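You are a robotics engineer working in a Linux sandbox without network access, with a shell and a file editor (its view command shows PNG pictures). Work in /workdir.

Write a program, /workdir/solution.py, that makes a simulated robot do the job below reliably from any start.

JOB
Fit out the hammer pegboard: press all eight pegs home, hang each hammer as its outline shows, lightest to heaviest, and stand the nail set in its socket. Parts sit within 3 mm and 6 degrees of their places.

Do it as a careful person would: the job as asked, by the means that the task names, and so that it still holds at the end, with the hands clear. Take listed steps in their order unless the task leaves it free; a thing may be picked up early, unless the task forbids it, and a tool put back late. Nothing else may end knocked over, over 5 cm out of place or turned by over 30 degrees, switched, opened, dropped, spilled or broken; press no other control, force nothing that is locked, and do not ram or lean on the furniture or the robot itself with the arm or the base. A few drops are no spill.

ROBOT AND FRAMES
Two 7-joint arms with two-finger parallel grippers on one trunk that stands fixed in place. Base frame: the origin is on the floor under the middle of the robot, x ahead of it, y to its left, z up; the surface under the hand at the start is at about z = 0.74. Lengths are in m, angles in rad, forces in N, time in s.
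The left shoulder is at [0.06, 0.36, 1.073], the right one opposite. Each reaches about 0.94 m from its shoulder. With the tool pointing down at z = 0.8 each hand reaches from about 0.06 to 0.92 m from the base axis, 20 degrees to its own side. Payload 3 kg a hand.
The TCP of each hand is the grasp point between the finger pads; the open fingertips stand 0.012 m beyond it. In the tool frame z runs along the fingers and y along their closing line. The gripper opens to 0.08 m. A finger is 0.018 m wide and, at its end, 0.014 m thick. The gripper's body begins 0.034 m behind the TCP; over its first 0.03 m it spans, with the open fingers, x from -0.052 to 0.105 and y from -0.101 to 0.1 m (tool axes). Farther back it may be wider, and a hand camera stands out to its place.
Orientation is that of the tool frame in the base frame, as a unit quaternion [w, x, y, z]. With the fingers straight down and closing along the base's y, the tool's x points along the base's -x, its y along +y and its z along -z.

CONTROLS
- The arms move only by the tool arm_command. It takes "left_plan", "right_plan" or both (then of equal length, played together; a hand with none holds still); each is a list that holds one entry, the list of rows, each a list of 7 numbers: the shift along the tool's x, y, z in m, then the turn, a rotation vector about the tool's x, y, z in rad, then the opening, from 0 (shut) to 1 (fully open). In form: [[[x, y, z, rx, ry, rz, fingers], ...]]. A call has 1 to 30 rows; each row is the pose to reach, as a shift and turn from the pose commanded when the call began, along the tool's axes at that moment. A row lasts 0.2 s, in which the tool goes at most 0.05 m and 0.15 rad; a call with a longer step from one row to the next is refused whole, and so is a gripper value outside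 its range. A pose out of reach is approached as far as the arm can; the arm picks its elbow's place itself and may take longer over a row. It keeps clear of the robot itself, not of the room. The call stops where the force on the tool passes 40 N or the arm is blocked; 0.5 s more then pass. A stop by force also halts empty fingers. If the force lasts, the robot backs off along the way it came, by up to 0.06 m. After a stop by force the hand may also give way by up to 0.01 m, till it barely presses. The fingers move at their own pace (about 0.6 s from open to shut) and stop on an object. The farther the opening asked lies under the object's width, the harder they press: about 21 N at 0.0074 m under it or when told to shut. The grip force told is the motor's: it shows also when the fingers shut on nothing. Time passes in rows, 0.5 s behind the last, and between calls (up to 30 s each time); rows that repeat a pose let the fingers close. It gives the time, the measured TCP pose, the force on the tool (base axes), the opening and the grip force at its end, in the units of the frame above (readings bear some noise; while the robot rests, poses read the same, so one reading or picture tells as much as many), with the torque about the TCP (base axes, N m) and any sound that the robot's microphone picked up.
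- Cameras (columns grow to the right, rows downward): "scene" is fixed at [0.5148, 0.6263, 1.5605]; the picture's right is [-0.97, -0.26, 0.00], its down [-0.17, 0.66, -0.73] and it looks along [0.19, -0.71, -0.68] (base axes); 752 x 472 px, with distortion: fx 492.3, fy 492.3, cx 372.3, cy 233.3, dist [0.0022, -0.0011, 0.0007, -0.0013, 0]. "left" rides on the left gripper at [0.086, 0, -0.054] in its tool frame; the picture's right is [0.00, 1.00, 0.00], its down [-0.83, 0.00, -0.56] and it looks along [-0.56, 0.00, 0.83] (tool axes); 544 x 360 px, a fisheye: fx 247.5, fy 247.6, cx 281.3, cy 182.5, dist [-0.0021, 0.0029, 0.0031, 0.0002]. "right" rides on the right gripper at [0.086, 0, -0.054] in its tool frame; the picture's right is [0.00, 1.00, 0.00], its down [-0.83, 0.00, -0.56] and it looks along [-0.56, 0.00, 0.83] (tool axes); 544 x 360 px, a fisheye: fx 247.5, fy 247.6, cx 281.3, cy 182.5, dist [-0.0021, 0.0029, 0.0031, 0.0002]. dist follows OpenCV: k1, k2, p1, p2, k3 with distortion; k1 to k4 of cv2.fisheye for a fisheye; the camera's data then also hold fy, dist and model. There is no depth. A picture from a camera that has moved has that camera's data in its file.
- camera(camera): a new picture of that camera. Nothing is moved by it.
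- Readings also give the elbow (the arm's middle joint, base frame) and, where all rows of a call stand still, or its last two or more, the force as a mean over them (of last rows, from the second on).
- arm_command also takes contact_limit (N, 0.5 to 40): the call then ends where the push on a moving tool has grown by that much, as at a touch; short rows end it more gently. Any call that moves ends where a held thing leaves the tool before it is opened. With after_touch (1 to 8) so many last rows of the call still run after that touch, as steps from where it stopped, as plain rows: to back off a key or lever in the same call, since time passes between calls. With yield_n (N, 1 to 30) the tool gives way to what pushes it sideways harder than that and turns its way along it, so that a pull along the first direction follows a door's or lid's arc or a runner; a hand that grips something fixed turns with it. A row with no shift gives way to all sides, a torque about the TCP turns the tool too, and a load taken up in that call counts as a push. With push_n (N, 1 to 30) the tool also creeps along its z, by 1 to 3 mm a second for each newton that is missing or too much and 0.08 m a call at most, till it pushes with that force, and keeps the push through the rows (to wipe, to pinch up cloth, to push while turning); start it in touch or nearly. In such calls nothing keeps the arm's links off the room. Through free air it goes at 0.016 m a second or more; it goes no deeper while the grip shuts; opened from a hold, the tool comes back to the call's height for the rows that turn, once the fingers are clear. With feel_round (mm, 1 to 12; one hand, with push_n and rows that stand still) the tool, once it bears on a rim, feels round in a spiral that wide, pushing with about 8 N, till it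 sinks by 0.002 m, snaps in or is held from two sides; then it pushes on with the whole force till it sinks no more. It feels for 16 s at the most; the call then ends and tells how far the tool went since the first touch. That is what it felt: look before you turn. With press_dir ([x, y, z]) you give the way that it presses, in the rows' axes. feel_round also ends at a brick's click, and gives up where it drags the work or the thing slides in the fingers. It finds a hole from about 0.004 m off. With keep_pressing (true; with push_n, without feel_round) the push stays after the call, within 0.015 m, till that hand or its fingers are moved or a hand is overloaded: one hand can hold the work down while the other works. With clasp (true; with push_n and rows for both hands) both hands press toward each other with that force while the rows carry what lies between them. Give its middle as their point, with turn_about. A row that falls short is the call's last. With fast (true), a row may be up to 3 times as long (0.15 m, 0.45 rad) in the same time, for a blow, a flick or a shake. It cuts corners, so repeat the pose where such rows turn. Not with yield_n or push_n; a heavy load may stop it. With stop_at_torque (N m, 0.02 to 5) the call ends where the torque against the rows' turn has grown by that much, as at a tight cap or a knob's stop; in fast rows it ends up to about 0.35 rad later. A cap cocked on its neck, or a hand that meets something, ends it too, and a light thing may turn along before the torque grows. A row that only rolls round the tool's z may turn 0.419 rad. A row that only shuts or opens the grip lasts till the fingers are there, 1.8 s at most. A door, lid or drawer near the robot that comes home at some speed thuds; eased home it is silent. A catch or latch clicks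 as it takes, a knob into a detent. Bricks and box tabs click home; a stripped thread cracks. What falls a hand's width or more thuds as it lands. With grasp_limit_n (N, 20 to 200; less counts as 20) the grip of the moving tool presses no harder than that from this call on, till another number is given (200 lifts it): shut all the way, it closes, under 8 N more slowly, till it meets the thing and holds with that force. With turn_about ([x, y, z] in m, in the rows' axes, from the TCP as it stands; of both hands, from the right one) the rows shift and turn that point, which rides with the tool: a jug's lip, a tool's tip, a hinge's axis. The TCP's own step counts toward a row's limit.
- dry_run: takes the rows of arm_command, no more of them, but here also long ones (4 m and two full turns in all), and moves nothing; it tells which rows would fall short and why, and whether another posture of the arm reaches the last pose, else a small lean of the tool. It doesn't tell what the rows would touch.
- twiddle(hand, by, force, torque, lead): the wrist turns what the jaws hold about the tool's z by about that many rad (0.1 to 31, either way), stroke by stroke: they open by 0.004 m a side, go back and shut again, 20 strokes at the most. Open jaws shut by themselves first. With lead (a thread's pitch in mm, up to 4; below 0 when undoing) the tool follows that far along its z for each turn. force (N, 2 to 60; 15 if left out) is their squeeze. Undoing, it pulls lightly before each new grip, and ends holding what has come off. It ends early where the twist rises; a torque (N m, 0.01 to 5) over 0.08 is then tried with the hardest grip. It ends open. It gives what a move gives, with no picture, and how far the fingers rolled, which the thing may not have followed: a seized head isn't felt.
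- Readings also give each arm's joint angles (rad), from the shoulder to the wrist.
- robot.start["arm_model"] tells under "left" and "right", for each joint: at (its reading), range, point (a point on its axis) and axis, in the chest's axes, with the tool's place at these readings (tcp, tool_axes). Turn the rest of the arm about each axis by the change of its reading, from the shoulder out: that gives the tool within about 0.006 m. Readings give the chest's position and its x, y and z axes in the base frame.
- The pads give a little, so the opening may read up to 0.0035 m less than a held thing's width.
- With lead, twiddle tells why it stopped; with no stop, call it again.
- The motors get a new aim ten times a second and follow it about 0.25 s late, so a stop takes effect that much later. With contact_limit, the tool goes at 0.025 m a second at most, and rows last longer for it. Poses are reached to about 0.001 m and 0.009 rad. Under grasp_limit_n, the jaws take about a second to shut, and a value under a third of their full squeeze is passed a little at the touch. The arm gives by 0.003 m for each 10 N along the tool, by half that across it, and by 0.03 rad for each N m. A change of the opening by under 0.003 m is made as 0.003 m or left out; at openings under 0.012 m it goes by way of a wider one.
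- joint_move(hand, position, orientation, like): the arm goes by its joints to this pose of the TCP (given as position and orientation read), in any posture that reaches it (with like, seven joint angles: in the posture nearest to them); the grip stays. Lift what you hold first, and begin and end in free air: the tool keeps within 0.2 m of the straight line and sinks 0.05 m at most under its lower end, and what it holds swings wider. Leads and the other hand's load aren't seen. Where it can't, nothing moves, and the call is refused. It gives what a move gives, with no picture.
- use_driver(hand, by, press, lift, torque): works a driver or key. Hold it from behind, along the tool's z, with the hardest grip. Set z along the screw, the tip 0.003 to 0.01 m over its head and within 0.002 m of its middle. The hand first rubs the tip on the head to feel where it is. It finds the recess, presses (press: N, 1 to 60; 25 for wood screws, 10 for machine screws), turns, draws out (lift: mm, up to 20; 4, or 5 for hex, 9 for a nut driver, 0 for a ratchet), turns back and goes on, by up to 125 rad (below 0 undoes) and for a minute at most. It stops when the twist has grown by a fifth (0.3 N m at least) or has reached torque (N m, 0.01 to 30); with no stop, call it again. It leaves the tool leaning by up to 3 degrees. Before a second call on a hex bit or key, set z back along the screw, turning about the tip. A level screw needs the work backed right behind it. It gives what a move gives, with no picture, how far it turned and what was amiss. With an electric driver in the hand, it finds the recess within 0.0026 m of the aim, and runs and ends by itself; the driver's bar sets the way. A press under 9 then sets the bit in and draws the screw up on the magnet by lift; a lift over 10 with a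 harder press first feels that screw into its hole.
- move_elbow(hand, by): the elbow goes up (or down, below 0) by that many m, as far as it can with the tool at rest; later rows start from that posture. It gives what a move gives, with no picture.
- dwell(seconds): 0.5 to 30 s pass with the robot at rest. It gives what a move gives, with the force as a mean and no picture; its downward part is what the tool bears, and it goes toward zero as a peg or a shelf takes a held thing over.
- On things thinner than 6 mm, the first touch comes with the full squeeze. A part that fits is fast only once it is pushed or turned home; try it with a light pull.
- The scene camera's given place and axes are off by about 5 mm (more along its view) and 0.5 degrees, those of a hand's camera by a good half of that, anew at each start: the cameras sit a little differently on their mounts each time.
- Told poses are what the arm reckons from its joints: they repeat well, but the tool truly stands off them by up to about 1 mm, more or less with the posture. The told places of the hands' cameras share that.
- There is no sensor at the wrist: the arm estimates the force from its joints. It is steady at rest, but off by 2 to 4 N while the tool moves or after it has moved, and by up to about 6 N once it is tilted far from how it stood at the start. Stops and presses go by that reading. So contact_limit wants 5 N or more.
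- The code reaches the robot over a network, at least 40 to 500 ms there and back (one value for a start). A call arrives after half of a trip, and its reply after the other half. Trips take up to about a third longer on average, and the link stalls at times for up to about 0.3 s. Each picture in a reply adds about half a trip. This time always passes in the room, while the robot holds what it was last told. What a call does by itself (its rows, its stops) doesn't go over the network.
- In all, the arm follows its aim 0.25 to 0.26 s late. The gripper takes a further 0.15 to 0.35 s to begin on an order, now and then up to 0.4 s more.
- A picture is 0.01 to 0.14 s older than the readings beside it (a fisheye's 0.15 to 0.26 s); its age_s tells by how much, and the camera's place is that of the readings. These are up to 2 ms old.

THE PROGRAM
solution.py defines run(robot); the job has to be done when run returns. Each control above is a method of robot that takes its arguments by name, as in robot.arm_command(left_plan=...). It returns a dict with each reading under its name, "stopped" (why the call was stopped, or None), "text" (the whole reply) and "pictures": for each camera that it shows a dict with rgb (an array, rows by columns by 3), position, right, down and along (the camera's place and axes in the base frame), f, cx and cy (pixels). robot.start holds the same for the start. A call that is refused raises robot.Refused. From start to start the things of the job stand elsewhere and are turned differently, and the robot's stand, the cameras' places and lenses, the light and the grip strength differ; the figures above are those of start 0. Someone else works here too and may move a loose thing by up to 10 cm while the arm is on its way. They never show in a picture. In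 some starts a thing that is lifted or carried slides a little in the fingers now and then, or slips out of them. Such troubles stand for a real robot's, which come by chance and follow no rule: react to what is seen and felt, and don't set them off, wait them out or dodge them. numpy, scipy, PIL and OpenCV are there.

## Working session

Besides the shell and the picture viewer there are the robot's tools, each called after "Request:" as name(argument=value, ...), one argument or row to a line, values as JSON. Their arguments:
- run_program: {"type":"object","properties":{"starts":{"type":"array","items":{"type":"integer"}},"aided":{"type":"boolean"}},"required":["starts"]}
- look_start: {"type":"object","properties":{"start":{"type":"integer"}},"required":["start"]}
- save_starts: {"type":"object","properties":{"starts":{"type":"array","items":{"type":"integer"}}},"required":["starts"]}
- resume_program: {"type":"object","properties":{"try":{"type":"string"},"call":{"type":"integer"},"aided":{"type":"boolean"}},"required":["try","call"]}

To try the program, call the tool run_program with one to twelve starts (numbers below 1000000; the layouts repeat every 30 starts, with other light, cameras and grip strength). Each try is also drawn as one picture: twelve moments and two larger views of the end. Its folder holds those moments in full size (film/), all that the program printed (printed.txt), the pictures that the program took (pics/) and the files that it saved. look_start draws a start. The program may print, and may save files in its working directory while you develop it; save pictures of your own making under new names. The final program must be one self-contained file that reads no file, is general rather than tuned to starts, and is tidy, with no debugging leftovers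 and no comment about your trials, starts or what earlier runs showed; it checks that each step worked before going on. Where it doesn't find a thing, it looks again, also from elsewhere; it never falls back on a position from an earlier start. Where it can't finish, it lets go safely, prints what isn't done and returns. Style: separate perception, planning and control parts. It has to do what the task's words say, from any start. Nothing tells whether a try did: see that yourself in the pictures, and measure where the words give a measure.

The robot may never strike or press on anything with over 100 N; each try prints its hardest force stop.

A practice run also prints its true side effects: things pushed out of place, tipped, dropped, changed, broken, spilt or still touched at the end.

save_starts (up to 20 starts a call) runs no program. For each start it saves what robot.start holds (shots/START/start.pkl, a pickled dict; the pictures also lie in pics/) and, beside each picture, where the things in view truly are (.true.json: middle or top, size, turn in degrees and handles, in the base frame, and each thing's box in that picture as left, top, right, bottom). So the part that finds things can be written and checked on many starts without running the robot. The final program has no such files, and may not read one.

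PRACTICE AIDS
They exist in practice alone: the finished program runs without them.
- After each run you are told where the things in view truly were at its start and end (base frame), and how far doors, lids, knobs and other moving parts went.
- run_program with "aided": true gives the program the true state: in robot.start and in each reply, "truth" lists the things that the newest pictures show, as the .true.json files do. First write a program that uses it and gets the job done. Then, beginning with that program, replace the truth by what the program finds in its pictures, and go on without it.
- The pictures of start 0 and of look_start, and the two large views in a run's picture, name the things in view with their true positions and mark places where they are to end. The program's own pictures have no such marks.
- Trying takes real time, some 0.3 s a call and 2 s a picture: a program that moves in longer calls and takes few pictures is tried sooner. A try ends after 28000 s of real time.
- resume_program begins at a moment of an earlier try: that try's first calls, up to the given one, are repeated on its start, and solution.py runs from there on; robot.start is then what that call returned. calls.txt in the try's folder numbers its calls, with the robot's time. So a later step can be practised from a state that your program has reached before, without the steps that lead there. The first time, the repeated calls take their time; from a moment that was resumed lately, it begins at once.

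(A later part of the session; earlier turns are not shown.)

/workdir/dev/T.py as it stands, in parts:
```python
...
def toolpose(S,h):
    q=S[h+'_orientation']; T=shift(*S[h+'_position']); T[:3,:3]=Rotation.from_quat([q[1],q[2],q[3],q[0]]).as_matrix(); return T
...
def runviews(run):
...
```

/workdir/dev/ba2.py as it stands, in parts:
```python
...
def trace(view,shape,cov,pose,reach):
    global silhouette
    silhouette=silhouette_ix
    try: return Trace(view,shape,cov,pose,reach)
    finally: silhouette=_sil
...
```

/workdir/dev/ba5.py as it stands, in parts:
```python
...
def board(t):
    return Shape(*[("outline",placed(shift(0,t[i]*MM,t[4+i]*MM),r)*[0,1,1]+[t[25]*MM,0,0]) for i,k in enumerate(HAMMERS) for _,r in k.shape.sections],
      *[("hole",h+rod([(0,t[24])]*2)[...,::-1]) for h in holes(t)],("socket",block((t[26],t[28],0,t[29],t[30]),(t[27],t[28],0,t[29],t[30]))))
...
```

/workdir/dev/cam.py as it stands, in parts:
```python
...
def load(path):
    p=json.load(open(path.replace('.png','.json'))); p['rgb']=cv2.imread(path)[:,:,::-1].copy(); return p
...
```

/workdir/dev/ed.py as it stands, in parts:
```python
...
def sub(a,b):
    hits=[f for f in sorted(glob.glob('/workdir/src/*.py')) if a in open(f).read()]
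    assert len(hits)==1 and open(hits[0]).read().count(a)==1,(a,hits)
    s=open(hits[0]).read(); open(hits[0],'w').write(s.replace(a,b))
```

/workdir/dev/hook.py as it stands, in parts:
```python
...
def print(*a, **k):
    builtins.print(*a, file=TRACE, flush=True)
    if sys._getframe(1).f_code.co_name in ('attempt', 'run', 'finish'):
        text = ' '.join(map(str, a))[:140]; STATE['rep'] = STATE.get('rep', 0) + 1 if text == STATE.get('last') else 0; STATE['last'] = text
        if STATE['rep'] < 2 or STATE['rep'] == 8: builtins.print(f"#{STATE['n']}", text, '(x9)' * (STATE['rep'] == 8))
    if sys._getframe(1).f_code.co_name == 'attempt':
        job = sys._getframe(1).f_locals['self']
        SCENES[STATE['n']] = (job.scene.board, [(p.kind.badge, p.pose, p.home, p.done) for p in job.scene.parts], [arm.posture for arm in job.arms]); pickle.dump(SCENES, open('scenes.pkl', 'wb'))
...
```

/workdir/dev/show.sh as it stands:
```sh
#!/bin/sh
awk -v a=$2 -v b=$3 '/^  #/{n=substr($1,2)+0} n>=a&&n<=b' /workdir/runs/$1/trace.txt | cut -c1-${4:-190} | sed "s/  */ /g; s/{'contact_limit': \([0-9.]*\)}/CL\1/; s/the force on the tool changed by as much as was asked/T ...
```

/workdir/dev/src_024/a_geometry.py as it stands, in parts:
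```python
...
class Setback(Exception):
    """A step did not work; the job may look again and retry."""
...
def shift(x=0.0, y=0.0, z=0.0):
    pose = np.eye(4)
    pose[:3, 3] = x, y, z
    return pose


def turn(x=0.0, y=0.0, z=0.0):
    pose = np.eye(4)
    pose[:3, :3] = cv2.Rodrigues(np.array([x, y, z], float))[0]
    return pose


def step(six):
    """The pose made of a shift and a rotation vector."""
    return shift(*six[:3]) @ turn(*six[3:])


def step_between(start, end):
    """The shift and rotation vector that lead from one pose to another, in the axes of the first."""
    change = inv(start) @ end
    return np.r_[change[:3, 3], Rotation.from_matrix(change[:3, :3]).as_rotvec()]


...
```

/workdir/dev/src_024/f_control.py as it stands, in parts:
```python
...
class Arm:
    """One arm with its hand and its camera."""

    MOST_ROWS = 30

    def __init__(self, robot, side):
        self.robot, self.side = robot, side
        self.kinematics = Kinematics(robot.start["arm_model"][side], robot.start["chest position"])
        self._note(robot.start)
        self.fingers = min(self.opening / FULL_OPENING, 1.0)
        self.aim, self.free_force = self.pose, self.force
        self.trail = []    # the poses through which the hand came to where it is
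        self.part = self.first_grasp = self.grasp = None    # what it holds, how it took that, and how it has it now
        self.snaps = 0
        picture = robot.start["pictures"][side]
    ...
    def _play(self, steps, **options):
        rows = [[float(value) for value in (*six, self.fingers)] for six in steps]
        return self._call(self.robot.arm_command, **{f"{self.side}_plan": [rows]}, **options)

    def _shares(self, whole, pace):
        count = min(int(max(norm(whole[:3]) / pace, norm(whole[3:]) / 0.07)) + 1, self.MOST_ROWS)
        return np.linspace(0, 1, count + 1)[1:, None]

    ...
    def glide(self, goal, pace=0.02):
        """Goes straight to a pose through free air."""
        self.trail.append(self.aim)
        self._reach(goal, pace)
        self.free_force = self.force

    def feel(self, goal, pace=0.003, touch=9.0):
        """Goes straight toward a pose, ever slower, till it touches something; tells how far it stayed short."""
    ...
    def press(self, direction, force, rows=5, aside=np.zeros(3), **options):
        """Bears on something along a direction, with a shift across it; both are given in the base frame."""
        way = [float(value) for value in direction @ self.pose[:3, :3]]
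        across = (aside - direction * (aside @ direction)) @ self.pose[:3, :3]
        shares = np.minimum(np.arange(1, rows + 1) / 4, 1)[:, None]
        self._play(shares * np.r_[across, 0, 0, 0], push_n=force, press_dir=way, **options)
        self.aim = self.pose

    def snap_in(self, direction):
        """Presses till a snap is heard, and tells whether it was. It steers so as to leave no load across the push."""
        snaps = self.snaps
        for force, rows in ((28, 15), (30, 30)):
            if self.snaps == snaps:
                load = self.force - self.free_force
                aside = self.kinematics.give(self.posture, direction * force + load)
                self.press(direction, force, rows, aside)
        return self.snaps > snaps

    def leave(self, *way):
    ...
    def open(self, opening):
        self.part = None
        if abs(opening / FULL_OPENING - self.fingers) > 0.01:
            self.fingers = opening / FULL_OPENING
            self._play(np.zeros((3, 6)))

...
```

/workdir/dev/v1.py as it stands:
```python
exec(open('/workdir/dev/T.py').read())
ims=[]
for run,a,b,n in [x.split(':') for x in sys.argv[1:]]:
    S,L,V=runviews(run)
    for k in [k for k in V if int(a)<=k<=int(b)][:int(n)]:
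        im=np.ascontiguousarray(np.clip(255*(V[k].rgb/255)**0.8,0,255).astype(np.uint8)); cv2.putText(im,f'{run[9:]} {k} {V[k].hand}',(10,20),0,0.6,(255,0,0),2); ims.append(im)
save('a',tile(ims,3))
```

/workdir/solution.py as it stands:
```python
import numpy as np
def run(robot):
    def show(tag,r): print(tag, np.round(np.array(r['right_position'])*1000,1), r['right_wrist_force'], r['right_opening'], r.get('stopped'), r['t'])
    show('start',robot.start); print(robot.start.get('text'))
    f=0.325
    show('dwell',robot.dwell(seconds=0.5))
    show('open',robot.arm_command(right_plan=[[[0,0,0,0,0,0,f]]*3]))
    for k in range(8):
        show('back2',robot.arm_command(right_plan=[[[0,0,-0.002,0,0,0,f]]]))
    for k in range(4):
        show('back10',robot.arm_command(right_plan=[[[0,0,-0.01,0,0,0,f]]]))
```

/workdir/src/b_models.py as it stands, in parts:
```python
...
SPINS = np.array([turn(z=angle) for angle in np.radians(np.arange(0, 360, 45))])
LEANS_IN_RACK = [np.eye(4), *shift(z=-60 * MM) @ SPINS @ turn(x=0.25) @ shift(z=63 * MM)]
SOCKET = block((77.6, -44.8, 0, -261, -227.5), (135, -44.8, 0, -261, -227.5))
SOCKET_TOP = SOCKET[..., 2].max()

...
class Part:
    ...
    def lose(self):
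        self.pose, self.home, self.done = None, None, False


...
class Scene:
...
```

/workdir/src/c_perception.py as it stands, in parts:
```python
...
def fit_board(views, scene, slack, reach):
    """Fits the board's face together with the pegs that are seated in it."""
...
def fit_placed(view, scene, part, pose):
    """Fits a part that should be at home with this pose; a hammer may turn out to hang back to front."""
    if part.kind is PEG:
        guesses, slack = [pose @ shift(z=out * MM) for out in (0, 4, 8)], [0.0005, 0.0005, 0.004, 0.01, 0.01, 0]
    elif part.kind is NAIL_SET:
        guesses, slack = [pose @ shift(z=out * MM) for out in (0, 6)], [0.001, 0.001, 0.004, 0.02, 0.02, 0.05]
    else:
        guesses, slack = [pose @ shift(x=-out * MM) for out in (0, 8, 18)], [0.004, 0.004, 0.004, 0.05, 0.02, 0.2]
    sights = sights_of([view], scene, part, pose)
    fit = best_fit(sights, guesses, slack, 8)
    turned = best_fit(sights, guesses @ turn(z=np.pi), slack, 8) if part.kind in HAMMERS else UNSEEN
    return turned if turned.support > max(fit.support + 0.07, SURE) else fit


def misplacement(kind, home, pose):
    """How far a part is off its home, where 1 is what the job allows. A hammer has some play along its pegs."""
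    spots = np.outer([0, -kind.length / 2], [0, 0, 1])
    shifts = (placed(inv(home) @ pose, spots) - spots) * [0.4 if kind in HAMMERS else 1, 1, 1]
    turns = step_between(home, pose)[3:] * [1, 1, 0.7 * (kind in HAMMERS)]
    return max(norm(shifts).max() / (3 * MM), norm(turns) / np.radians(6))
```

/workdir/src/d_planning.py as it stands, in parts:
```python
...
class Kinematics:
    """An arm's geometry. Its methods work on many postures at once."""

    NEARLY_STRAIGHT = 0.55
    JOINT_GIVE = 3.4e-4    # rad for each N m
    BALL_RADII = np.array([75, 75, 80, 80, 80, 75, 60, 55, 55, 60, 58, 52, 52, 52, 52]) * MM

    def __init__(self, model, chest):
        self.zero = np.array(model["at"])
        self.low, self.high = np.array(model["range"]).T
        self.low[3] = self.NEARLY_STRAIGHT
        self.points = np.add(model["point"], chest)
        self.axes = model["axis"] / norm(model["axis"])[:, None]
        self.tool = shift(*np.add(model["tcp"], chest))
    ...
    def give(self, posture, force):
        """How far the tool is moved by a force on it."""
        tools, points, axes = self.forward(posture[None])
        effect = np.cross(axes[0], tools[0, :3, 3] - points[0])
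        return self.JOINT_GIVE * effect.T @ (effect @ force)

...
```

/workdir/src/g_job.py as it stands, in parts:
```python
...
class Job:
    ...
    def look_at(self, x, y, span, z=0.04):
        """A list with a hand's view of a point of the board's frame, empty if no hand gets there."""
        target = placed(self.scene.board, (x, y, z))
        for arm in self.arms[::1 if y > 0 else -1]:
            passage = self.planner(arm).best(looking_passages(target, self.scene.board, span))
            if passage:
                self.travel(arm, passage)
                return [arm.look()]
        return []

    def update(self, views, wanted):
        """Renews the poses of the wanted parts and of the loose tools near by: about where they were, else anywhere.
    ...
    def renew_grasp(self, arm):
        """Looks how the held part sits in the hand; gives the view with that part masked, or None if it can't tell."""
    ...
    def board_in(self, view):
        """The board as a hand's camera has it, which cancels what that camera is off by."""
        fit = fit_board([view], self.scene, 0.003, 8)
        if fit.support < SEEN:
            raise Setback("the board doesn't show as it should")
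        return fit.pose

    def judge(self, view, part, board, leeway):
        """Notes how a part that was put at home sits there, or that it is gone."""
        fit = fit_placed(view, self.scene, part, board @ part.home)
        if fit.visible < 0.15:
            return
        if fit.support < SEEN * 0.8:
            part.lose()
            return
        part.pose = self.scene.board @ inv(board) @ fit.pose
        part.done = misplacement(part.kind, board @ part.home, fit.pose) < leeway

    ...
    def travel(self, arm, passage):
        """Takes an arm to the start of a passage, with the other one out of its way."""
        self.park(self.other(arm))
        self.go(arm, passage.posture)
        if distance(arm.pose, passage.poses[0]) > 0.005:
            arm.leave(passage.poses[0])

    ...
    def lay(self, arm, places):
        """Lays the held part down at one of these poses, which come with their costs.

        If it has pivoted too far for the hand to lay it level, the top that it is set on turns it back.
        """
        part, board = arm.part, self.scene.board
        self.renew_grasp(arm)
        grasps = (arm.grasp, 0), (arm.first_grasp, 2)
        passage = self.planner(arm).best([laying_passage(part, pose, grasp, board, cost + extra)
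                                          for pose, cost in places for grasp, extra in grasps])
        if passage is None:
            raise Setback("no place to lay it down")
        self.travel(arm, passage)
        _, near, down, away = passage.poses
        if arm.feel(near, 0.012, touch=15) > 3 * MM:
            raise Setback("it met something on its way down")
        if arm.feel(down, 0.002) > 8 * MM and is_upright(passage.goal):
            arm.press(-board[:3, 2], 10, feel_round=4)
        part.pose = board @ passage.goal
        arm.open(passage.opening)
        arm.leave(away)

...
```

Request:
resume_program(
  try="027_start51251",
  call=33,
)

```text
start 51251: the program ran to its end; ended at 98 s after 14 calls; force stops 0; side effects: none; picture: runs/028_start51251/film.png
truly, at the start (base frame, m): yellow tack hammer middle [0.666, -0.24, 0.748], turned -82.0 degrees; green curved claw hammer middle [0.696, -0.397, 0.751], turned -83.0 degrees; black straight claw hammer middle [0.688, 0.172, 0.752], turned -84.0 degrees; white cross peen hammer middle [0.749, 0.015, 0.753], turned -81.0 degrees; nail set middle [0.684, -0.484, 0.756], turned -90.0 degrees; hammer peg middle [0.622, -0.091, 0.782], turned -90.0 degrees; hammer peg middle [0.622, -0.139, 0.782], turned -90.0 degrees; hammer peg middle [0.664, -0.091, 0.782], turned -90.0 degrees; hammer peg middle [0.664, -0.139, 0.782], turned -90.0 degrees; hammer peg middle [0.706, -0.091, 0.782], turned -90.0 degrees; hammer peg middle [0.706, -0.139, 0.782], turned -90.0 degrees; hammer peg middle [0.748, -0.091, 0.782], turned -90.0 degrees; hammer peg middle [0.748, -0.139, 0.782], turned -90.0 degrees
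truly, at the end (base frame, m): yellow tack hammer middle [0.666, -0.24, 0.748], turned -82.0 degrees; green curved claw hammer middle [0.696, -0.397, 0.751], turned -83.0 degrees; black straight claw hammer middle [0.688, 0.172, 0.752], turned -84.0 degrees; white cross peen hammer middle [0.749, 0.015, 0.753], turned -81.0 degrees; nail set middle [0.684, -0.484, 0.756], turned -90.0 degrees; hammer peg middle [0.622, -0.091, 0.782], turned -90.0 degrees; hammer peg middle [0.622, -0.139, 0.782], turned -90.0 degrees; hammer peg middle [0.848, 0.105, 1.008], turned 91.0 degrees; hammer peg middle [0.664, -0.139, 0.782], turned -90.0 degrees; hammer peg middle [0.706, -0.091, 0.782], turned -90.0 degrees; hammer peg middle [0.706, -0.139, 0.782], turned -90.0 degrees; hammer peg middle [0.748, -0.091, 0.782], turned -90.0 degrees; hammer peg middle [0.748, -0.139, 0.782], turned -90.0 degrees
start [ 841.   106.1 1008.7] [-26.9, -1.2, -1.1] 0.0091 None 82.0
t: 82.0
left_position: [0.3492, 0.5002, 1.2005]
left_orientation: [0.0, -0.001, 1.0, -0.001]
left_wrist_force: [-1.3, 0.2, 0.4]
left_mean force: [-1.28, 0.16, 0.34]
left_torque: [-0.08, 0.01, -0.01]
left_opening: 0.0801
left_gripper_force: 0.2
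left_joint angles: [0.026, -0.808, -0.328, 2.407, -0.234, 1.517, -0.19]
left_elbow: [-0.1129, 0.391, 1.348]
right_position: [0.841, 0.1061, 1.0087]
right_orientation: [-0.001, 0.705, 0.0, 0.709]
right_wrist_force: [-26.9, -1.2, -1.1]
right_mean force: [-27.76, -1.45, -1.02]
right_torque: [-0.01, -0.05, -0.14]
right_opening: 0.0091
right_gripper_force: 39.4
right_joint angles: [0.414, 1.091, 0.375, 0.976, -2.368, 0.852, -0.965]
right_elbow: [0.337, -0.205, 1.151]
right joints allow a turn about the tool's z of: [3.316, -2.793]
chest position: [-0.0006, 0.0, 1.073]
chest axes: [[1.0, 0.0, 0.0007], [0.0, 1.0, 0.0001], [-0.0007, -0.0001, 1.0]]
heard: snap
dwell [ 841.   106.1 1008.8] [-26.9, -1.1, -1.1] 0.0091 None 83.3
open [ 840.9  106.  1008.8] [-2.6, 2.0, 0.5] 0.0262 None 86.0
back2 [ 846.4  102.6 1009.5] [-8.2, 2.9, -1.9] 0.0262 None 86.9
back2 [ 846.4  102.2 1009.6] [-6.1, 2.6, -1.6] 0.0262 None 87.9
back2 [ 845.5  100.9 1011. ] [-3.1, 1.0, -0.3] 0.0262 None 88.9
back2 [ 843.3  101.3 1010.6] [-2.0, 1.8, 0.1] 0.0262 None 89.9
back2 [ 841.2  101.2 1010.8] [-1.4, 1.3, 0.3] 0.0262 None 90.9
back2 [ 838.5  101.3 1011.5] [-1.3, 1.3, -0.1] 0.0262 None 91.8
back2 [ 837.1  101.2 1010.9] [-2.6, 1.3, -0.2] 0.0262 None 92.8
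back2 [ 835.   101.2 1010.7] [-1.8, 0.8, -0.1] 0.0262 None 93.8
back10 [ 825.1  101.2 1011. ] [-1.6, -0.2, 0.2] 0.0262 None 94.8
back10 [ 814.6  100.7 1011.6] [-1.9, 1.3, -0.6] 0.0262 None 95.8
back10 [ 804.7  100.4 1010.2] [-2.0, 0.3, -0.9] 0.0262 None 96.8
back10 [ 794.4  100.9 1010.5] [-0.7, 0.7, -0.1] 0.0262 None 97.8
```

```bash
cd /workdir && export OMP_NUM_THREADS=1 && cat > dev/y3.py <<'EOF'
exec(open('/workdir/dev/T.py').read())
E=[];G=[];K=[];N=[]
for f in sorted(glob.glob('/workdir/runs/02[047]_*/log.pkl')):
    S,L=pickle.load(open(f,'rb'))
    kin={h:Kinematics(S['arm_model'][h],S['chest position']) for h in('left','right')}
    for i,(n,kw,r) in enumerate(L[:-3]):
        if 'push_n' in kw and 'snap' in r['text'] and L[i+1][0]=='arm_command' and L[i+2][0]=='arm_command' and kw['push_n']>20:
            h='left' if 'left_plan' in kw else 'right'
            rows=np.array(L[i+2][1][h+'_plan'][0])
            if np.abs(np.array(L[i+1][1][h+'_plan'][0])[:,:6]).max()>0: continue
            P=toolpose(r,h); goal=P@step(rows[-1,:6]); e=(toolpose(L[i+2][2],h)-goal)[:3,3]
            j=i-1; aside=np.zeros(3); fr=False
            while 'push_n' in L[j][1] or 'contact_limit' in L[j][1] or L[j][0]!='arm_command': j-=1
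            free=np.array(L[j][2][h+'_wrist_force'])
            for k in range(j+1,i+1):
                if 'push_n' in L[k][1]: aside+=P[:3,:3]@np.array(L[k][1][h+'_plan'][0])[-1,:3]; fr|='feel_round' in L[k][1]
            g=kin[h].give(np.array(r[h+'_joint angles']),free-r[h+'_wrist_force'])
            g2=kin[h].give(np.array(r[h+'_joint angles']),np.array([(free-r[h+'_wrist_force'])[0],0,0]))
            E.append(e);G.append(g);K.append(aside);N.append(g2)
E,G,K,N=(np.array(a)*1000 for a in (E,G,K,N))
print(len(E),'E mean',E.mean(0),'sd',E.std(0),'max',np.abs(E).max(0))
for name,A in(('give',G),('aside',K),('give x only',N),('mix',(G+N)/2)):
    D=E-A; print(name,'mean',D.mean(0),'sd',D.std(0),'max',np.abs(D).max(0))
print(np.sort(np.abs(E[:,1]))[-25:])
EOF
python3 dev/y3.py
```

```text
288 E mean [9.4716 0.9989 1.3173] sd [0.9605 2.5799 0.5188] max [11.8331  7.1433  2.6927]
give mean [ 8.3535  0.1502 -0.0762] sd [0.8681 1.0261 0.6158] max [10.5669  3.5171  2.4174]
aside mean [ 9.4633 -0.0136 -0.3134] sd [0.9591 0.6149 0.4708] max [11.8217  4.4954  1.5017]
give x only mean [ 8.1741  0.0003 -0.256 ] sd [0.8537 0.6539 0.521 ] max [10.3889  3.2625  1.8105]
mix mean [ 8.2638  0.0752 -0.1661] sd [0.8559 0.8016 0.5391] max [10.4779  3.3898  1.8528]
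[4.4667 4.4723 4.4814 4.5146 4.6033 4.6224 4.6329 4.6869 4.7241 4.7317 4.7905 4.8185 4.8493 4.8603 4.8955 4.9032 4.9149 4.9568 4.9634 5.0419 5.1315 5.2385 5.4223 5.7842 7.1433]
```

```bash
cd /workdir && export OMP_NUM_THREADS=1 && cp -r src dev/src_027 && cat dev/ed.py && cat > /tmp/e1.py <<'EOF'
exec(open('/workdir/dev/ed.py').read())
sub('''    JOINT_GIVE = 3.4e-4    # rad for each N m
''','''    JOINT_GIVE = 3.4e-4    # rad for each N m
''')
sub('''    MOST_ROWS = 30

''','''    MOST_ROWS = 30
    TOOL_GIVE = 0.3 * MM    # for each N of a push, on top of what the joints give

''')
sub('''        self._play(shares * np.r_[across, 0, 0, 0], push_n=force, press_dir=way, **options)
        self.aim = self.pose
''','''        self._play(shares * np.r_[across, 0, 0, 0], push_n=force, press_dir=way, **options)
        push = direction * (direction @ (self.free_force - self.force))
        self.aim = shift(*self.kinematics.give(self.posture, push) + self.TOOL_GIVE * push) @ self.pose

    def ease_off(self):
        """Takes back what the arm gave under a press, so that the hand doesn't spring when it lets go."""
        whole = step_between(self.aim, self.pose)
        self.aim = self.pose
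        self._play(self._shares(whole, 0.003) * whole)
''')
sub('''                self.press(direction, force, rows, aside)
        return''','''                self.press(direction, force, rows, aside)
        self.ease_off()
        return''')
sub('''            arm.press(-board[:3, 2], 10, feel_round=4)
''','''            arm.press(-board[:3, 2], 10, feel_round=4)
            arm.ease_off()
''')
sub('''        self.travel(arm, passage)
        arm.glide(passage.poses[1])
        view = self.renew_grasp(arm)
''','''        self.travel(arm, passage)
        if arm.feel(passage.poses[1], 0.012, touch=15) > 3 * MM:
            raise Setback("it met something on its way to the board")
        view = self.renew_grasp(arm)
''')
sub('''LEANS_IN_RACK = [np.eye(4), *shift(z=-60 * MM) @ SPINS @ turn(x=0.25) @ shift(z=63 * MM)]
''','''LEANS_IN_RACK = [np.eye(4), *shift(z=-60 * MM) @ SPINS @ turn(x=0.25) @ shift(z=63 * MM)]
LEANS_IN_HOLE = shift(z=-PEG_STANDS_OUT) @ SPINS @ turn(x=0.06) @ inv(SPINS) @ shift(z=PEG_STANDS_OUT)
''')
sub('''        guesses, slack = [pose @ shift(z=out * MM) for out in (0, 4, 8)], [0.0005, 0.0005, 0.004, 0.01, 0.01, 0]
''','''        guesses = [pose @ shift(z=out * MM) for out in (0, 4, 8)] + list(pose @ LEANS_IN_HOLE)
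        slack = [0.0005, 0.0005, 0.004, 0.01, 0.01, 0]
''')
EOF
python3 /tmp/e1.py; cat > dev/y4.py <<'EOF'
exec(open('/workdir/dev/T.py').read())
import re
full=[];empty=[]
for d in sorted(glob.glob('/workdir/runs/027_*'))[int(sys.argv[1])::2]:
    run=d.split('/')[-1]
    S,L,V=runviews(run)
    tr=open(d+'/trace.txt').read()
    m=re.search(r'fit_board s=\S+ v=\S+ w=\S+ \[\s*(\S+)\s+(\S+)\s+(\S+?)\s*\]',tr); b=shift(*[float(x)/1000 for x in m.groups()])
    order=list(range(8))[::-1 if b[1,3]>0 else 1]
    snaps=[i+1 for i,(n,kw,r) in enumerate(L) if 'heard: snap' in r.get('text','')]
    parts=[]
    for n,(s,hole) in enumerate(zip(snaps,order)):
        k=min(k for k in V if k>s); v=V[k]
        p=Part(PEG); p.home=PEG_HOMES[hole]; p.pose=b@p.home; parts.append(p); sc=Scene(b,parts)
        bb=fit_board([v],sc,0.003,8).pose
        f=fit_placed(v,sc,p,bb@p.home); p.done=True
        full.append((f.support,f.weakest,misplacement(PEG,bb@p.home,f.pose)))
        if run.endswith('51251'): print(full[-1]); break
        if n<7:
            q=Part(PEG); q.home=PEG_HOMES[order[n+1]]; q.pose=b@q.home
            f=fit_placed(v,Scene(b,parts+[q]),q,bb@q.home); empty.append((f.support,f.weakest,f.visible))
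full,empty=np.array(full),np.array(empty)
print('full',np.sort(full[:,0])[:12],'mis',np.sort(full[:,2])[-10:]); print('empty',np.sort(empty[:,0])[-12:], np.sort(empty[:,1])[-12:])
EOF
python3 dev/y4.py 0 & python3 dev/y4.py 1; wait
```

```text
import glob
def sub(a,b):
    hits=[f for f in sorted(glob.glob('/workdir/src/*.py')) if a in open(f).read()]
    assert len(hits)==1 and open(hits[0]).read().count(a)==1,(a,hits)
    s=open(hits[0]).read(); open(hits[0],'w').write(s.replace(a,b))
full [0.9331 0.9504 0.9635 0.9646 0.9669 0.9677 0.9736 0.9739 0.9744 0.9748 0.979  0.9832] mis [0.3538 0.3618 0.3665 0.376  0.3848 0.3863 0.3927 0.4478 0.5094 0.5227]
empty [0.3439 0.372  0.3796 0.3809 0.3863 0.4473 0.4741 0.4762 0.4849 0.5016 0.512  0.592 ] [0.241  0.2413 0.2481 0.2619 0.2622 0.2636 0.2695 0.2835 0.2909 0.2938 0.3134 0.4653]
(np.float32(0.9918033), np.float64(0.9886772038674174), np.float64(1.2334509616549676))
full [0.9376 0.9515 0.955  0.9583 0.9603 0.9638 0.9707 0.9791 0.9831 0.9839 0.9839 0.9847] mis [0.1924 0.1965 0.2258 0.2314 0.2315 0.2398 0.268  0.3122 0.4127 1.2335]
empty [0.3047 0.3144 0.343  0.3687 0.3729 0.4027 0.4148 0.4364 0.4414 0.451  0.4846 0.4895] [0.2063 0.2064 0.2126 0.2141 0.2159 0.2163 0.2194 0.2319 0.2339 0.2523 0.2656 0.3166]
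```

```bash
cd /workdir && export OMP_NUM_THREADS=1 && cat > /tmp/e2.py <<'EOF'
exec(open('/workdir/dev/ed.py').read())
sub('''        """Notes how a part that was put at home sits there, or that it is gone."""
        fit = fit_placed(view, self.scene, part, board @ part.home)
        if fit.visible < 0.15:
            return
        if fit.support < SEEN * 0.8:
            part.lose()
            return
''','''        """Notes how a part that was put at home sits there, or that it is gone if a second look agrees."""
        fit = fit_placed(view, self.scene, part, board @ part.home)
        if fit.visible < 0.15:
            return
        needed, (x, y, z) = SURE if part.kind is PEG else 0.8 * SEEN, part.home[:3, 3]
        for view in self.look_at(x, y, 0.2, z) if fit.support < needed else ():
            board = self.board_in(view)
            fit = fit_placed(view, self.scene, part, board @ part.home)
        if fit.support < needed:
            part.lose()
            return
''')
EOF
python3 /tmp/e2.py; cat > dev/x_second.py <<'EOF'


# experiment: the first look after each release is taken to have failed
_fp2 = fit_placed
def fit_placed(view, scene, part, pose):
    f = _fp2(view, scene, part, pose)
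    fr = sys._getframe(1)
    if fr.f_code.co_name == 'judge' and 'needed' not in fr.f_locals and sys._getframe(2).f_code.co_name == 'release':
        return replace(f, support=0.1)
    return f
EOF
cat src/[a-z]_*.py dev/hook.py dev/x_second.py > solution.py; python3 -m py_compile solution.py
```

```text
(no output)
```

Request:
run_program(
  starts=[51251,13],
  aided=true,
)

```text
start 51251: the program ran to its end; ended at 1087 s after 526 calls; force stops 0; side effects: none; picture: runs/029_start51251/film.png
truly, at the start (base frame, m): yellow tack hammer middle [0.666, -0.24, 0.748], turned -82.0 degrees; green curved claw hammer middle [0.696, -0.397, 0.751], turned -83.0 degrees; black straight claw hammer middle [0.688, 0.172, 0.752], turned -84.0 degrees; white cross peen hammer middle [0.749, 0.015, 0.753], turned -81.0 degrees; nail set middle [0.684, -0.484, 0.756], turned -90.0 degrees; hammer peg middle [0.622, -0.091, 0.782], turned -90.0 degrees; hammer peg middle [0.622, -0.139, 0.782], turned -90.0 degrees; hammer peg middle [0.664, -0.091, 0.782], turned -90.0 degrees; hammer peg middle [0.664, -0.139, 0.782], turned -90.0 degrees; hammer peg middle [0.706, -0.091, 0.782], turned -90.0 degrees; hammer peg middle [0.706, -0.139, 0.782], turned -90.0 degrees; hammer peg middle [0.748, -0.091, 0.782], turned -90.0 degrees; hammer peg middle [0.748, -0.139, 0.782], turned -90.0 degrees
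truly, at the end (base frame, m): yellow tack hammer middle [0.856, 0.089, 0.917], turned -91.0 degrees; green curved claw hammer middle [0.854, -0.028, 0.905], turned -90.0 degrees; black straight claw hammer middle [0.853, -0.171, 0.901], turned -90.0 degrees; white cross peen hammer middle [0.851, -0.295, 0.909], turned -90.0 degrees; nail set middle [0.84, -0.358, 0.877], turned 90.0 degrees; hammer peg middle [0.848, 0.064, 1.008], turned -90.0 degrees; hammer peg middle [0.848, -0.005, 1.006], turned 90.0 degrees; hammer peg middle [0.848, 0.106, 1.008], turned 90.0 degrees; hammer peg middle [0.848, -0.051, 1.001], turned 89.0 degrees; hammer peg middle [0.848, -0.192, 1.007], turned 91.0 degrees; hammer peg middle [0.848, -0.144, 1.001], turned 90.0 degrees; hammer peg middle [0.848, -0.269, 0.991], turned -90.0 degrees; hammer peg middle [0.848, -0.315, 0.991], turned -88.0 degrees
#443 nail set: it didn't go into its socket 
#450 nail set: it slipped out of the fingers 
#526 Done: the pegs, the hammers and the nail set are home. 
#526 calls 526 t 1086.7 cpu 107.490970701

start 13: the program ran to its end; ended at 913 s after 447 calls; force stops 0; side effects: none; picture: runs/029_start13/film.png
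truly, at the start (base frame, m): yellow tack hammer middle [0.652, -0.156, 0.748], turned -96.0 degrees; green curved claw hammer middle [0.695, -0.276, 0.751], turned -92.0 degrees; black straight claw hammer middle [0.718, 0.285, 0.752], turned -87.0 degrees; white cross peen hammer middle [0.684, 0.109, 0.753], turned -73.0 degrees; nail set middle [0.684, -0.384, 0.756], turned -90.0 degrees; hammer peg middle [0.622, 0.009, 0.782], turned -90.0 degrees; hammer peg middle [0.622, -0.039, 0.782], turned -90.0 degrees; hammer peg middle [0.664, 0.009, 0.782], turned -90.0 degrees; hammer peg middle [0.664, -0.039, 0.782], turned -90.0 degrees; hammer peg middle [0.706, 0.009, 0.782], turned -90.0 degrees; hammer peg middle [0.706, -0.039, 0.782], turned -90.0 degrees; hammer peg middle [0.748, 0.009, 0.782], turned -90.0 degrees; hammer peg middle [0.748, -0.039, 0.782], turned -90.0 degrees
truly, at the end (base frame, m): yellow tack hammer middle [0.855, 0.189, 0.917], turned -90.0 degrees; green curved claw hammer middle [0.853, 0.071, 0.905], turned -90.0 degrees; black straight claw hammer middle [0.853, -0.072, 0.9], turned -90.0 degrees; white cross peen hammer middle [0.85, -0.195, 0.909], turned -89.0 degrees; nail set middle [0.841, -0.258, 0.877], turned -89.0 degrees; hammer peg middle [0.848, 0.164, 1.008], turned 90.0 degrees; hammer peg middle [0.848, 0.206, 1.008], turned -90.0 degrees; hammer peg middle [0.848, 0.095, 1.006], turned -88.0 degrees; hammer peg middle [0.848, 0.048, 1.001], turned 89.0 degrees; hammer peg middle [0.848, -0.044, 1.0], turned -84.0 degrees; hammer peg middle [0.848, -0.092, 1.007], turned 91.0 degrees; hammer peg middle [0.848, -0.215, 0.991], turned -88.0 degrees; hammer peg middle [0.848, -0.169, 0.991], turned -90.0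 degrees
#447 Done: the pegs, the hammers and the nail set are home. 
#447 calls 447 t 913.3 cpu 81.234233657
```

```bash
cd /workdir && cat dev/fin.py; grep -n "fit_placed walnut" runs/029_start13/trace.txt | cut -c1-220; dev/show.sh 029_start51251 425 462 200
```

```text
# final true poses from the text of run_program is not saved; summarise traces instead
import sys,glob,re
for d in sorted(glob.glob(f'/workdir/runs/{sys.argv[1]}*')):
    t=open(d+'/trace.txt').read()
    print(d.split('/')[-1], 'mis', re.findall(r'misplacement (\S+)',t)[8:], 'held', min(map(float,re.findall(r'fit_held \w+ s=(\S+)',t))), 'board', min(map(float,re.findall(r'fit_board s=(\S+)',t))))
51:fit_placed walnut s=1.00 v=1.00 w=1.00 off [-0.   0.3 -0.2 -0.4 -0.   0. ] err [-0.9  1.4 -2.3] truth [ 848.  206. 1008.] yaw -90.0 tilt 90 (0.0s)
57:fit_placed walnut s=1.00 v=1.00 w=1.00 off [ 0.1  0.3  0.4 -0.3 -0.1  0. ] err [-1.5 -0.9 -1.3] truth [ 848.  206. 1008.] yaw -90.0 tilt 90 (0.0s)
83:fit_placed walnut s=1.00 v=1.00 w=1.00 off [ 0.3  0.   0.   0.1  0.2 -0. ] err [-1.   1.6 -2.3] truth [ 848.  164. 1008.] yaw 90.0 tilt 90 (0.0s)
89:fit_placed walnut s=1.00 v=1.00 w=1.00 off [-0.  -0.2 -0.3  0.2  0.   0. ] err [-0.6 -1.2 -1.5] truth [ 848.  164. 1008.] yaw 90.0 tilt 90 (0.0s)
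115:fit_placed walnut s=0.98 v=1.00 w=0.98 off [-0.1  0.4  0.4  0.  -0.2 -0. ] err [-1.   1.8 -2.3] truth [ 848.   95. 1006.] yaw -88.0 tilt 91 (0.1s)
121:fit_placed walnut s=1.00 v=1.00 w=1.00 off [-0.1 -0.1  0.4 -0.  -0.1 -0. ] err [-1.1 -0.3 -1.3] truth [ 848.   95. 1006.] yaw -88.0 tilt 91 (0.0s)
147:fit_placed walnut s=0.99 v=1.00 w=0.99 off [-0.   0.2  0.4  0.1 -0.1 -0. ] err [-0.5  1.9 -1.9] truth [ 848.   48. 1001.] yaw 90.0 tilt 90 (0.0s)
153:fit_placed walnut s=0.99 v=1.00 w=0.98 off [ 0.  -0.2  0.5  0.2 -0.1 -0. ] err [-0.9 -0.2 -0.8] truth [ 848.   48. 1001.] yaw 90.0 tilt 90 (0.0s)
180:fit_placed walnut s=0.99 v=1.00 w=0.99 off [ 0.6  0.3  0.6  0.3  0.  -0. ] err [-1.   0.9 -1.8] truth [ 848.  -44. 1001.] yaw -87.0 tilt 90 (0.0s)
187:fit_placed walnut s=1.00 v=1.00 w=1.00 off [-0.2 -0.3 -0.4  0.3 -0.2  0. ] err [ 0.5  0.  -0.6] truth [ 848.  -44. 1001.] yaw -87.0 tilt 90 (0.0s)
214:fit_placed walnut s=0.98 v=1.00 w=0.97 off [ 0.4 -0.   0.   0.1 -0.  -0. ] err [0.  0.6 0.8] truth [ 848.  -92. 1007.] yaw 90.0 tilt 90 (0.1s)
220:fit_placed walnut s=1.00 v=1.00 w=1.00 off [-0.2  0.5 -0.9 -0.1 -0.1  0. ] err [ 1.6 -0.7 -0.4] truth [ 848.  -92. 1007.] yaw 90.0 tilt 90 (0.0s)
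251:fit_placed walnut s=1.00 v=1.00 w=1.00 off [ 0.4  0.4 -0.8 -0.1  0.4 -0. ] err [ 0.7  1.4 -0.1] truth [ 848. -169.  992.] yaw -90.0 tilt 90 (0.1s)
257:fit_placed walnut s=1.00 v=1.00 w=1.00 off [-0.2  0.3 -1.  -0.4  0.1  0. ] err [ 1.4  0.2 -1.2] truth [ 848. -169.  992.] yaw -90.0 tilt 90 (0.0s)
289:fit_placed walnut s=0.95 v=1.00 w=0.94 off [-0.3 -0.1  0.   0.2 -0.3  0. ] err [0.2 1.  0.4] truth [ 848. -215.  991.] yaw -90.0 tilt 90 (0.0s)
295:fit_placed walnut s=1.00 v=1.00 w=1.00 off [-0.2  0.1  0.2 -0.3  0.   0. ] err [ 0.1 -0.1 -0.1] truth [ 848. -215.  991.] yaw -90.0 tilt 90 (0.0s)
 #427 t=881 arm_c r [ 720. -483.9 797.8] F[-0.3, 1.3, 0.0] o35.3 CL15 
 #428 t=886 arm_c r [ 724.7 -484.1 763.8] F[-0.3, 1.3, 0.4] o35.3 CL9.0 
 #429 t=888 arm_c r [ 725. -484.5 762.5] F[-0.1, 0.3, 0.5] o10.1 
 #430 t=889 arm_c r [ 724.8 -484.3 772.9] F[-0.6, 0.5, -0.2] o9.8 
 #431 t=890 arm_c r [ 725.4 -483.9 783.2] F[0.6, 1.2, -0.6] o9.8 
 #432 t=892 arm_c r [ 725.1 -483.3 842.9] F[0.5, 0.6, -0.3] o9.8 
 #433 t=895 joint r [ 707.1 -457.7 894.2] F[0.3, 0.7, -1.7] o9.8 
 #434 t=897 joint r [ 700.5 -431.3 936.8] F[-0.6, 0.9, -1.9] o9.8 
 #435 t=899 joint r [ 709.3 -405.1 962.9] F[0.1, 1.3, -2.8] o9.8 
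 #436 t=900 joint r [ 733.2 -378.7 973.4] F[-1.4, -0.4, -2.5] o9.8 
 #437 t=902 joint r [ 758.7 -357.4 975.2] F[-2.5, 0.6, -0.9] o9.8 
 #438 t=905 arm_c r [ 803.6 -358. 975.5] F[-2.4, 1.0, -1.1] o9.8 CL15 
fit_held red s=0.90 v=0.84 w=0.56 moved [ 4.3 0.1 -1.1 -0.3 -8.1 -0. ] err [-1.9 0.8 -0.5] truth [ 820. -359. 935.] yaw -95.0 tilt 0 (0.1s)
fit_board s=0.91 v=0.11 w=0.88 [ 870.5 -113.5 740.4] yaw 0.17 (0.2s)
gap 5.2
 #441 t=908 arm_c r [ 828.5 -357.4 976.2] F[-1.7, 1.4, -0.5] o9.8 
 #442 t=909 arm_c r [ 830.3 -357.6 974.6] F[-2.4, 0.6, -1.4] o9.8 
 #443 t=911 arm_c r [ 830.6 -358. 969.1] F[-1.7, -0.4, 0.0] o9.8 CL9.0 TOUCH 
nail set: it didn't go into its socket
 #444 t=912 arm_c r [ 830.5 -357.7 974.9] F[-2.4, 0.0, -2.0] o9.8 
 #445 t=913 arm_c r [ 802.4 -357.9 974.3] F[-1.5, 0.8, -1.2] o9.8 
 #446 t=915 arm_c r [ 757.2 -357.4 973.9] F[-0.8, 0.9, -0.7] o9.8 
 #447 t=916 arm_c r [ 759.2 -358.2 975.5] F[-1.8, -0.3, 0.1] o9.8 
fit_held red s=0.91 v=0.86 w=0.60 moved [ 3.1 -0.2 0.4 0.4 3. -0. ] err [-1.4 0.5 -0.7] truth [ 776. -359. 935.] yaw -95.0 tilt 0 (0.1s)
 #450 t=921 joint r [ 751.2 -337.7 977.4] F[-1.9, 1.1, -0.4] o0.0 dq 0.42 the held thing left the tool ['heard: thud']
nail set: it slipped out of the fingers
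 #451 t=923 joint r [ 650.3 -378.7 1033.1] F[-0.8, 1.8, -2.4] o0.0 
 #452 t=925 joint r [ 567.3 -412.4 1079.7] F[0.3, 1.9, -2.2] o0.0 
 #453 t=927 joint r [ 467.1 -453.2 1135.5] F[0.9, 0.0, -0.4] o0.0 
 #454 t=929 joint r [ 349.7 -499.5 1199.8] F[1.2, 1.9, -0.4] o0.0 
 #455 t=932 joint l [ 463.5 341.2 1125. ] F[-0.3, -2.2, 0.1] o43.4 
 #456 t=934 joint l [ 576.2 182.8 1049.7] F[-2.7, -1.9, -1.3] o43.4 
 #457 t=935 joint l [687.7 25.4 974.5] F[-0.6, -0.7, 0.9] o43.4 
search_resting red s=0.93 v=1.00 w=0.77 err [-4.1 5.3 1.6] truth [ 819. -410. 745.] yaw -2.0 tilt 89 (0.7s)
seen 
update red FOUND err [-4.1 5.3 1.6] truth [ 819. -410. 745.] yaw -2.0 tilt 89
plan_fetch None (0.7s)
plan_relay None (3.6s)
best_choice right cost 3.32 (5.4s)
 #460 t=951 arm_c r [ 349.9 -500. 1199.9] F[0.2, 0.1, 0.2] o10.9 
 #461 t=954 joint l [ 561.2 202.9 1059.5] F[-2.3, -1.0, 0.3] o43.4 
 #462 t=956 joint l [ 448.8 361.5 1134.6] F[-1.6, -0.7, 1.1] o43.4 
```

```bash
cd /workdir && export OMP_NUM_THREADS=1 && dev/show.sh 029_start51251 415 428 200; grep -h "fit_held red" runs/02[0-9]_*/trace.txt | cut -c1-90 | awk '{print}' | sed 's/fit_held red//' | head -90; sed -n 1,22p src/e_passages.py
```

```text
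 #415 t=863 joint r [ 768.6 -291.8 1013.5] F[-0.2, 0.5, -2.1] o42.3 
 #416 t=864 joint r [ 776.2 -292.6 1054.8] F[-1.2, 0.2, -1.2] o42.3 
 #417 t=866 joint r [ 784.1 -291.7 1096.1] F[0.0, 1.5, -1.0] o42.3 
 #418 t=868 joint r [ 789.6 -291.8 1130.5] F[-0.8, 0.0, 0.5] o42.3 
fit_board s=1.00 v=0.23 w=1.00 [ 871.7 -115.1 739.4] yaw -0.33 (0.2s)
fit_placed white s=0.89 v=0.91 w=0.87 off [-0.3 -0.2 -0.3 0.2 -1.1 0.4] err [-0. 0.6 0.1] truth [ 851. -295. 909.] yaw -90.0 tilt 2 (0.2s)
misplacement 0.28 (0.0s)
plan_fetch right red cost 0.58 (0.6s)
 #421 t=872 arm_c r [ 790.8 -292.1 1130.7] F[-0.6, 0.6, 1.2] o35.3 
 #422 t=874 joint r [ 730.9 -355.4 1066.7] F[0.3, 1.4, 0.6] o35.3 
 #423 t=875 joint r [ 705.8 -434.6 935.8] F[-0.3, 1.3, 0.7] o35.3 
 #424 t=877 joint r [ 714.4 -482.5 833.4] F[0.0, 1.2, -0.4] o35.3 
seen ['re 0.85/1.00']
update red [ 0. -0.9 0.3 -0.5 -0. 0. ] err [ 0.3 -0.2 2.4] truth [ 684. -484. 756.] yaw -90.0 tilt 90
gap 6.7
 #427 t=881 arm_c r [ 720. -483.9 797.8] F[-0.3, 1.3, 0.0] o35.3 CL15 
 #428 t=886 arm_c r [ 724.7 -484.1 763.8] F[-0.3, 1.3, 0.4] o35.3 CL9.0 
 s=1.00 v=0.77 moved [-0.5 -0.1  0.2  0.1  0.6 -0. ]  (0.0s)
 s=1.00 v=0.78 moved [-0.3 -0.   0.3  0.1  1.2 -0. ]  (0.1s)
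 s=1.00 v=0.77 moved [-0.7 -0.1 -0.3 -0.2  0.8 -0. ]  (0.0s)
 s=1.00 v=0.71 moved [-0.2 -0.   0.6 -0.2  0.9 -0. ]  (0.1s)
 s=1.00 v=0.77 moved [1.6 0.1 0.6 0.2 0.7 0. ]  (0.0s)
 s=1.00 v=0.80 moved [0.6 0.1 1.4 0.1 1.4 0. ]  (0.0s)
 s=1.00 v=0.83 moved [2.4 0.1 1.3 0.1 3.5 0. ]  (0.0s)
 s=1.00 v=0.82 moved [2.9 0.1 1.1 0.2 0.7 0. ]  (0.1s)
 s=1.00 v=0.81 moved [ 1.  -0.   0.7 -0.3  1.9  0. ]  (0.0s)
 s=1.00 v=0.74 moved [2.8 0.1 0.5 0.1 1.8 0. ]  (0.0s)
 s=1.00 v=0.81 moved [ 0.5 -0.   0.7 -0.2  1.1 -0. ]  (0.1s)
 s=1.00 v=0.60 moved [ 0.8 -0.   3.  -0.1 -1.9  0. ] err [-0.3  0.5  0. ] trut
 s=1.00 v=0.79 moved [ 1.5 -0.   2.   0.2 -1.5  0. ] err [-0.6 -0.1  0.1] trut
 s=1.00 v=0.82 w=1.00 moved [ 0.8 -0.   0.3 -0.2 -0.5  0. ] err [ 0.8  2.5 -1.
 s=1.00 v=0.81 w=1.00 moved [ 0.9  0.1 -0.8  0.4 -1.4 -0. ] err [-0.2  1.3 -0.
 s=1.00 v=0.84 w=1.00 moved [-0.1  0.   0.4  0.2 -0.6 -0. ] err [-0.1 -0.3  0.
 s=1.00 v=0.71 w=1.00 moved [ 0.5 -0.  -0.3  0.   1.1 -0. ]  (0.1s)
 s=1.00 v=0.80 w=1.00 moved [ 0.   0.1  1.3 -0.   0.9  0. ]  (0.0s)
 s=1.00 v=0.76 w=1.00 moved [ 0.  -0.   0.1 -0.1  0.5 -0. ]  (0.0s)
 s=1.00 v=0.81 w=1.00 moved [ 0.8 -0.   1.5 -0.1  1.   0. ]  (0.0s)
 s=1.00 v=0.80 w=1.00 moved [-1.1 -0.   0.4 -0.2  1.1 -0. ]  (0.0s)
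 s=1.00 v=0.84 w=1.00 moved [3.5 0.1 0.3 0.5 0.7 0. ]  (0.0s)
 s=1.00 v=0.79 w=1.00 moved [ 2.1 -0.  -0.   0.1  1.8 -0. ]  (0.0s)
 s=1.00 v=0.79 w=1.00 moved [1.8 0.1 0.8 0.3 0.3 0. ]  (0.0s)
 s=1.00 v=0.83 w=1.00 moved [ 2.3  0.1  2.1  0.4  1.6 -0. ]  (0.0s)
 s=1.00 v=0.78 w=1.00 moved [2.5 0.1 0.2 0.1 0.6 0. ]  (0.0s)
 s=1.00 v=0.81 w=1.00 moved [ 1.2  0.1  1.4  0.   0.5 -0. ]  (0.0s)
 s=1.00 v=0.82 w=1.00 moved [0.8 0.  0.7 0.1 1.2 0. ]  (0.0s)
 s=1.00 v=0.82 w=1.00 moved [ 2.2  0.1  1.2  0.2 -5.7  0. ] err [-0.8  1.   0.
 s=1.00 v=0.76 w=1.00 moved [-0.4  0.   0.5 -0.2  0.9  0. ] err [-0.3 -0.5 -0.
 s=1.00 v=0.82 w=1.00 moved [2.5 0.1 1.9 0.1 0.5 0. ] err [1.  0.1 1.3] truth 
 s=1.00 v=0.80 w=1.00 moved [ 0.8  0.   1.2 -0.   0.3  0. ] err [0.3 0.2 0.2] 
 s=1.00 v=0.81 w=1.00 moved [1.5 0.1 1.5 0.2 3.4 0. ] err [-0.3  1.1 -0.2] tru
 s=1.00 v=0.80 w=1.00 moved [1.5 0.  1.2 0.2 1.  0. ] err [-0.   0.4  0.1] tru
 s=1.00 v=0.82 w=1.00 moved [1.8 0.1 1.2 0.1 1.3 0. ] err [-0.9  1.2  0.2] tru
 s=1.00 v=0.75 w=1.00 moved [ 0.4 -0.1  0.9  0.1 -0.4  0. ] err [-0.2 -0.1  0.
 s=1.00 v=0.76 w=0.98 moved [-0.5 -0.   0.4  0.1  0.9 -0. ] err [-0.1 -0.  -0.
 s=1.00 v=0.86 w=1.00 moved [ 1.7  0.1  2.1  0.  -1.4  0. ] err [ 1.  -0.2  0.
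 s=1.00 v=0.82 w=1.00 moved [ 1.9 -0.   1.2  0.2  2.5  0. ] err [ 0.3 -0.1  0.
 s=1.00 v=0.79 w=1.00 moved [ 1.   0.   1.5 -0.   0.7 -0. ] err [-0.2  0.2 -0.
 s=0.97 v=0.78 w=0.85 moved [ 0.9  0.1  1.   0.3 -0.3 -0. ]  (0.0s)
 s=1.00 v=0.83 w=1.00 moved [ 2.   0.1  2.3  0.3 -0.3  0. ]  (0.0s)
 s=1.00 v=0.69 w=1.00 moved [-1.1 -0.  -0.1  0.  -0.1  0. ]  (0.1s)
 s=1.00 v=0.80 w=1.00 moved [ 2.7 -0.   0.  -0.   1.1 -0. ]  (0.0s)
 s=1.00 v=0.82 w=1.00 moved [2.4 0.2 1.8 0.1 1.2 0. ]  (0.0s)
 s=1.00 v=0.80 w=1.00 moved [ 1.2 -0.   0.9 -0.1  0.7 -0. ]  (0.1s)
 s=1.00 v=0.77 w=1.00 moved [ 1.4 -0.   0.9 -0.1  1.7 -0. ]  (0.0s)
 s=1.00 v=0.81 w=1.00 moved [-0.3  0.   0.8  0.1  0.7 -0. ]  (0.0s)
 s=1.00 v=0.82 w=1.00 moved [ 2.5  0.1  1.8  0.5 -0.  -0. ]  (0.1s)
 s=1.00 v=0.81 w=1.00 moved [ 1.5  0.   1.4 -0.2  1.6 -0. ]  (0.1s)
 s=1.00 v=0.79 w=1.00 moved [ 1.2  0.1  0.7  0.1  0.2 -0. ]  (0.0s)
 s=1.00 v=0.76 w=1.00 moved [ 1.6 -0.   1.1 -0.1  0.3 -0. ]  (0.1s)
 s=1.00 v=0.83 w=1.00 moved [ 1.6  0.  -0.2  0.3  0.6 -0. ]  (0.0s)
 s=1.00 v=0.80 w=1.00 moved [ 2.7  0.1  0.4  0.1  0.4 -0. ] err [0.3 1.6 0.2] 
 s=0.90 v=0.84 w=0.56 moved [ 4.3  0.1 -1.1 -0.3 -8.1 -0. ] err [-1.9  0.8 -0.
 s=0.91 v=0.86 w=0.60 moved [ 3.1 -0.2  0.4  0.4  3.  -0. ] err [-1.4  0.5 -0.
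 s=1.00 v=0.86 w=1.00 moved [ 1.8  0.1  1.9  0.3 -0.1  0. ] err [0.6 0.1 0.4] 


END_ON = -np.pi / 2
HOVER = 0.07
SAFE_FROM_EDGE = FURNITURE["table"][..., 0].min() + 0.12
TIP_GAP = 2.5 * MM
FINGER_PLAY = 16 * MM
PEG_GRIP_DEPTH = 28 * MM
PEG_ROLLS = np.radians([90, -90, 60, -60, 120, -120, 0, 180])
LOOK_GAP = 0.012    # between a peg's tip and the board for the last look
HANDLE_OUT = shift(z=-0.02) @ turn(y=0.02) @ shift(z=0.02)    # keeps the handle off the board till it is let go
HANGING_DEPTHS = {"yellow": 60, "green": 72, "black": 74, "white": 72}
# How far from its centre of mass each part can be gripped without tipping in the fingers.
LEVERS = {"yellow": 75, "green": 38, "black": 25, "white": 19, "walnut": 12, "red": 30}


def grasp_at(depth, lean, offset=0.0, camera_over_top=False):
    """The tool in a part's frame: so far from the top, its fingers leaning from square-on toward the top."""
    return shift(-offset, 0, -depth) @ turn(y=np.pi / 2 - lean) @ turn(z=np.pi * camera_over_top)


def low_grasp(part, board, depth, lean, camera_over_top=False):
```

```bash
cd /workdir && export OMP_NUM_THREADS=1 && python3 dev/v1.py 029_start51251:424:450:3 029_start13:400:447:3
```

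```text
(no output)
```

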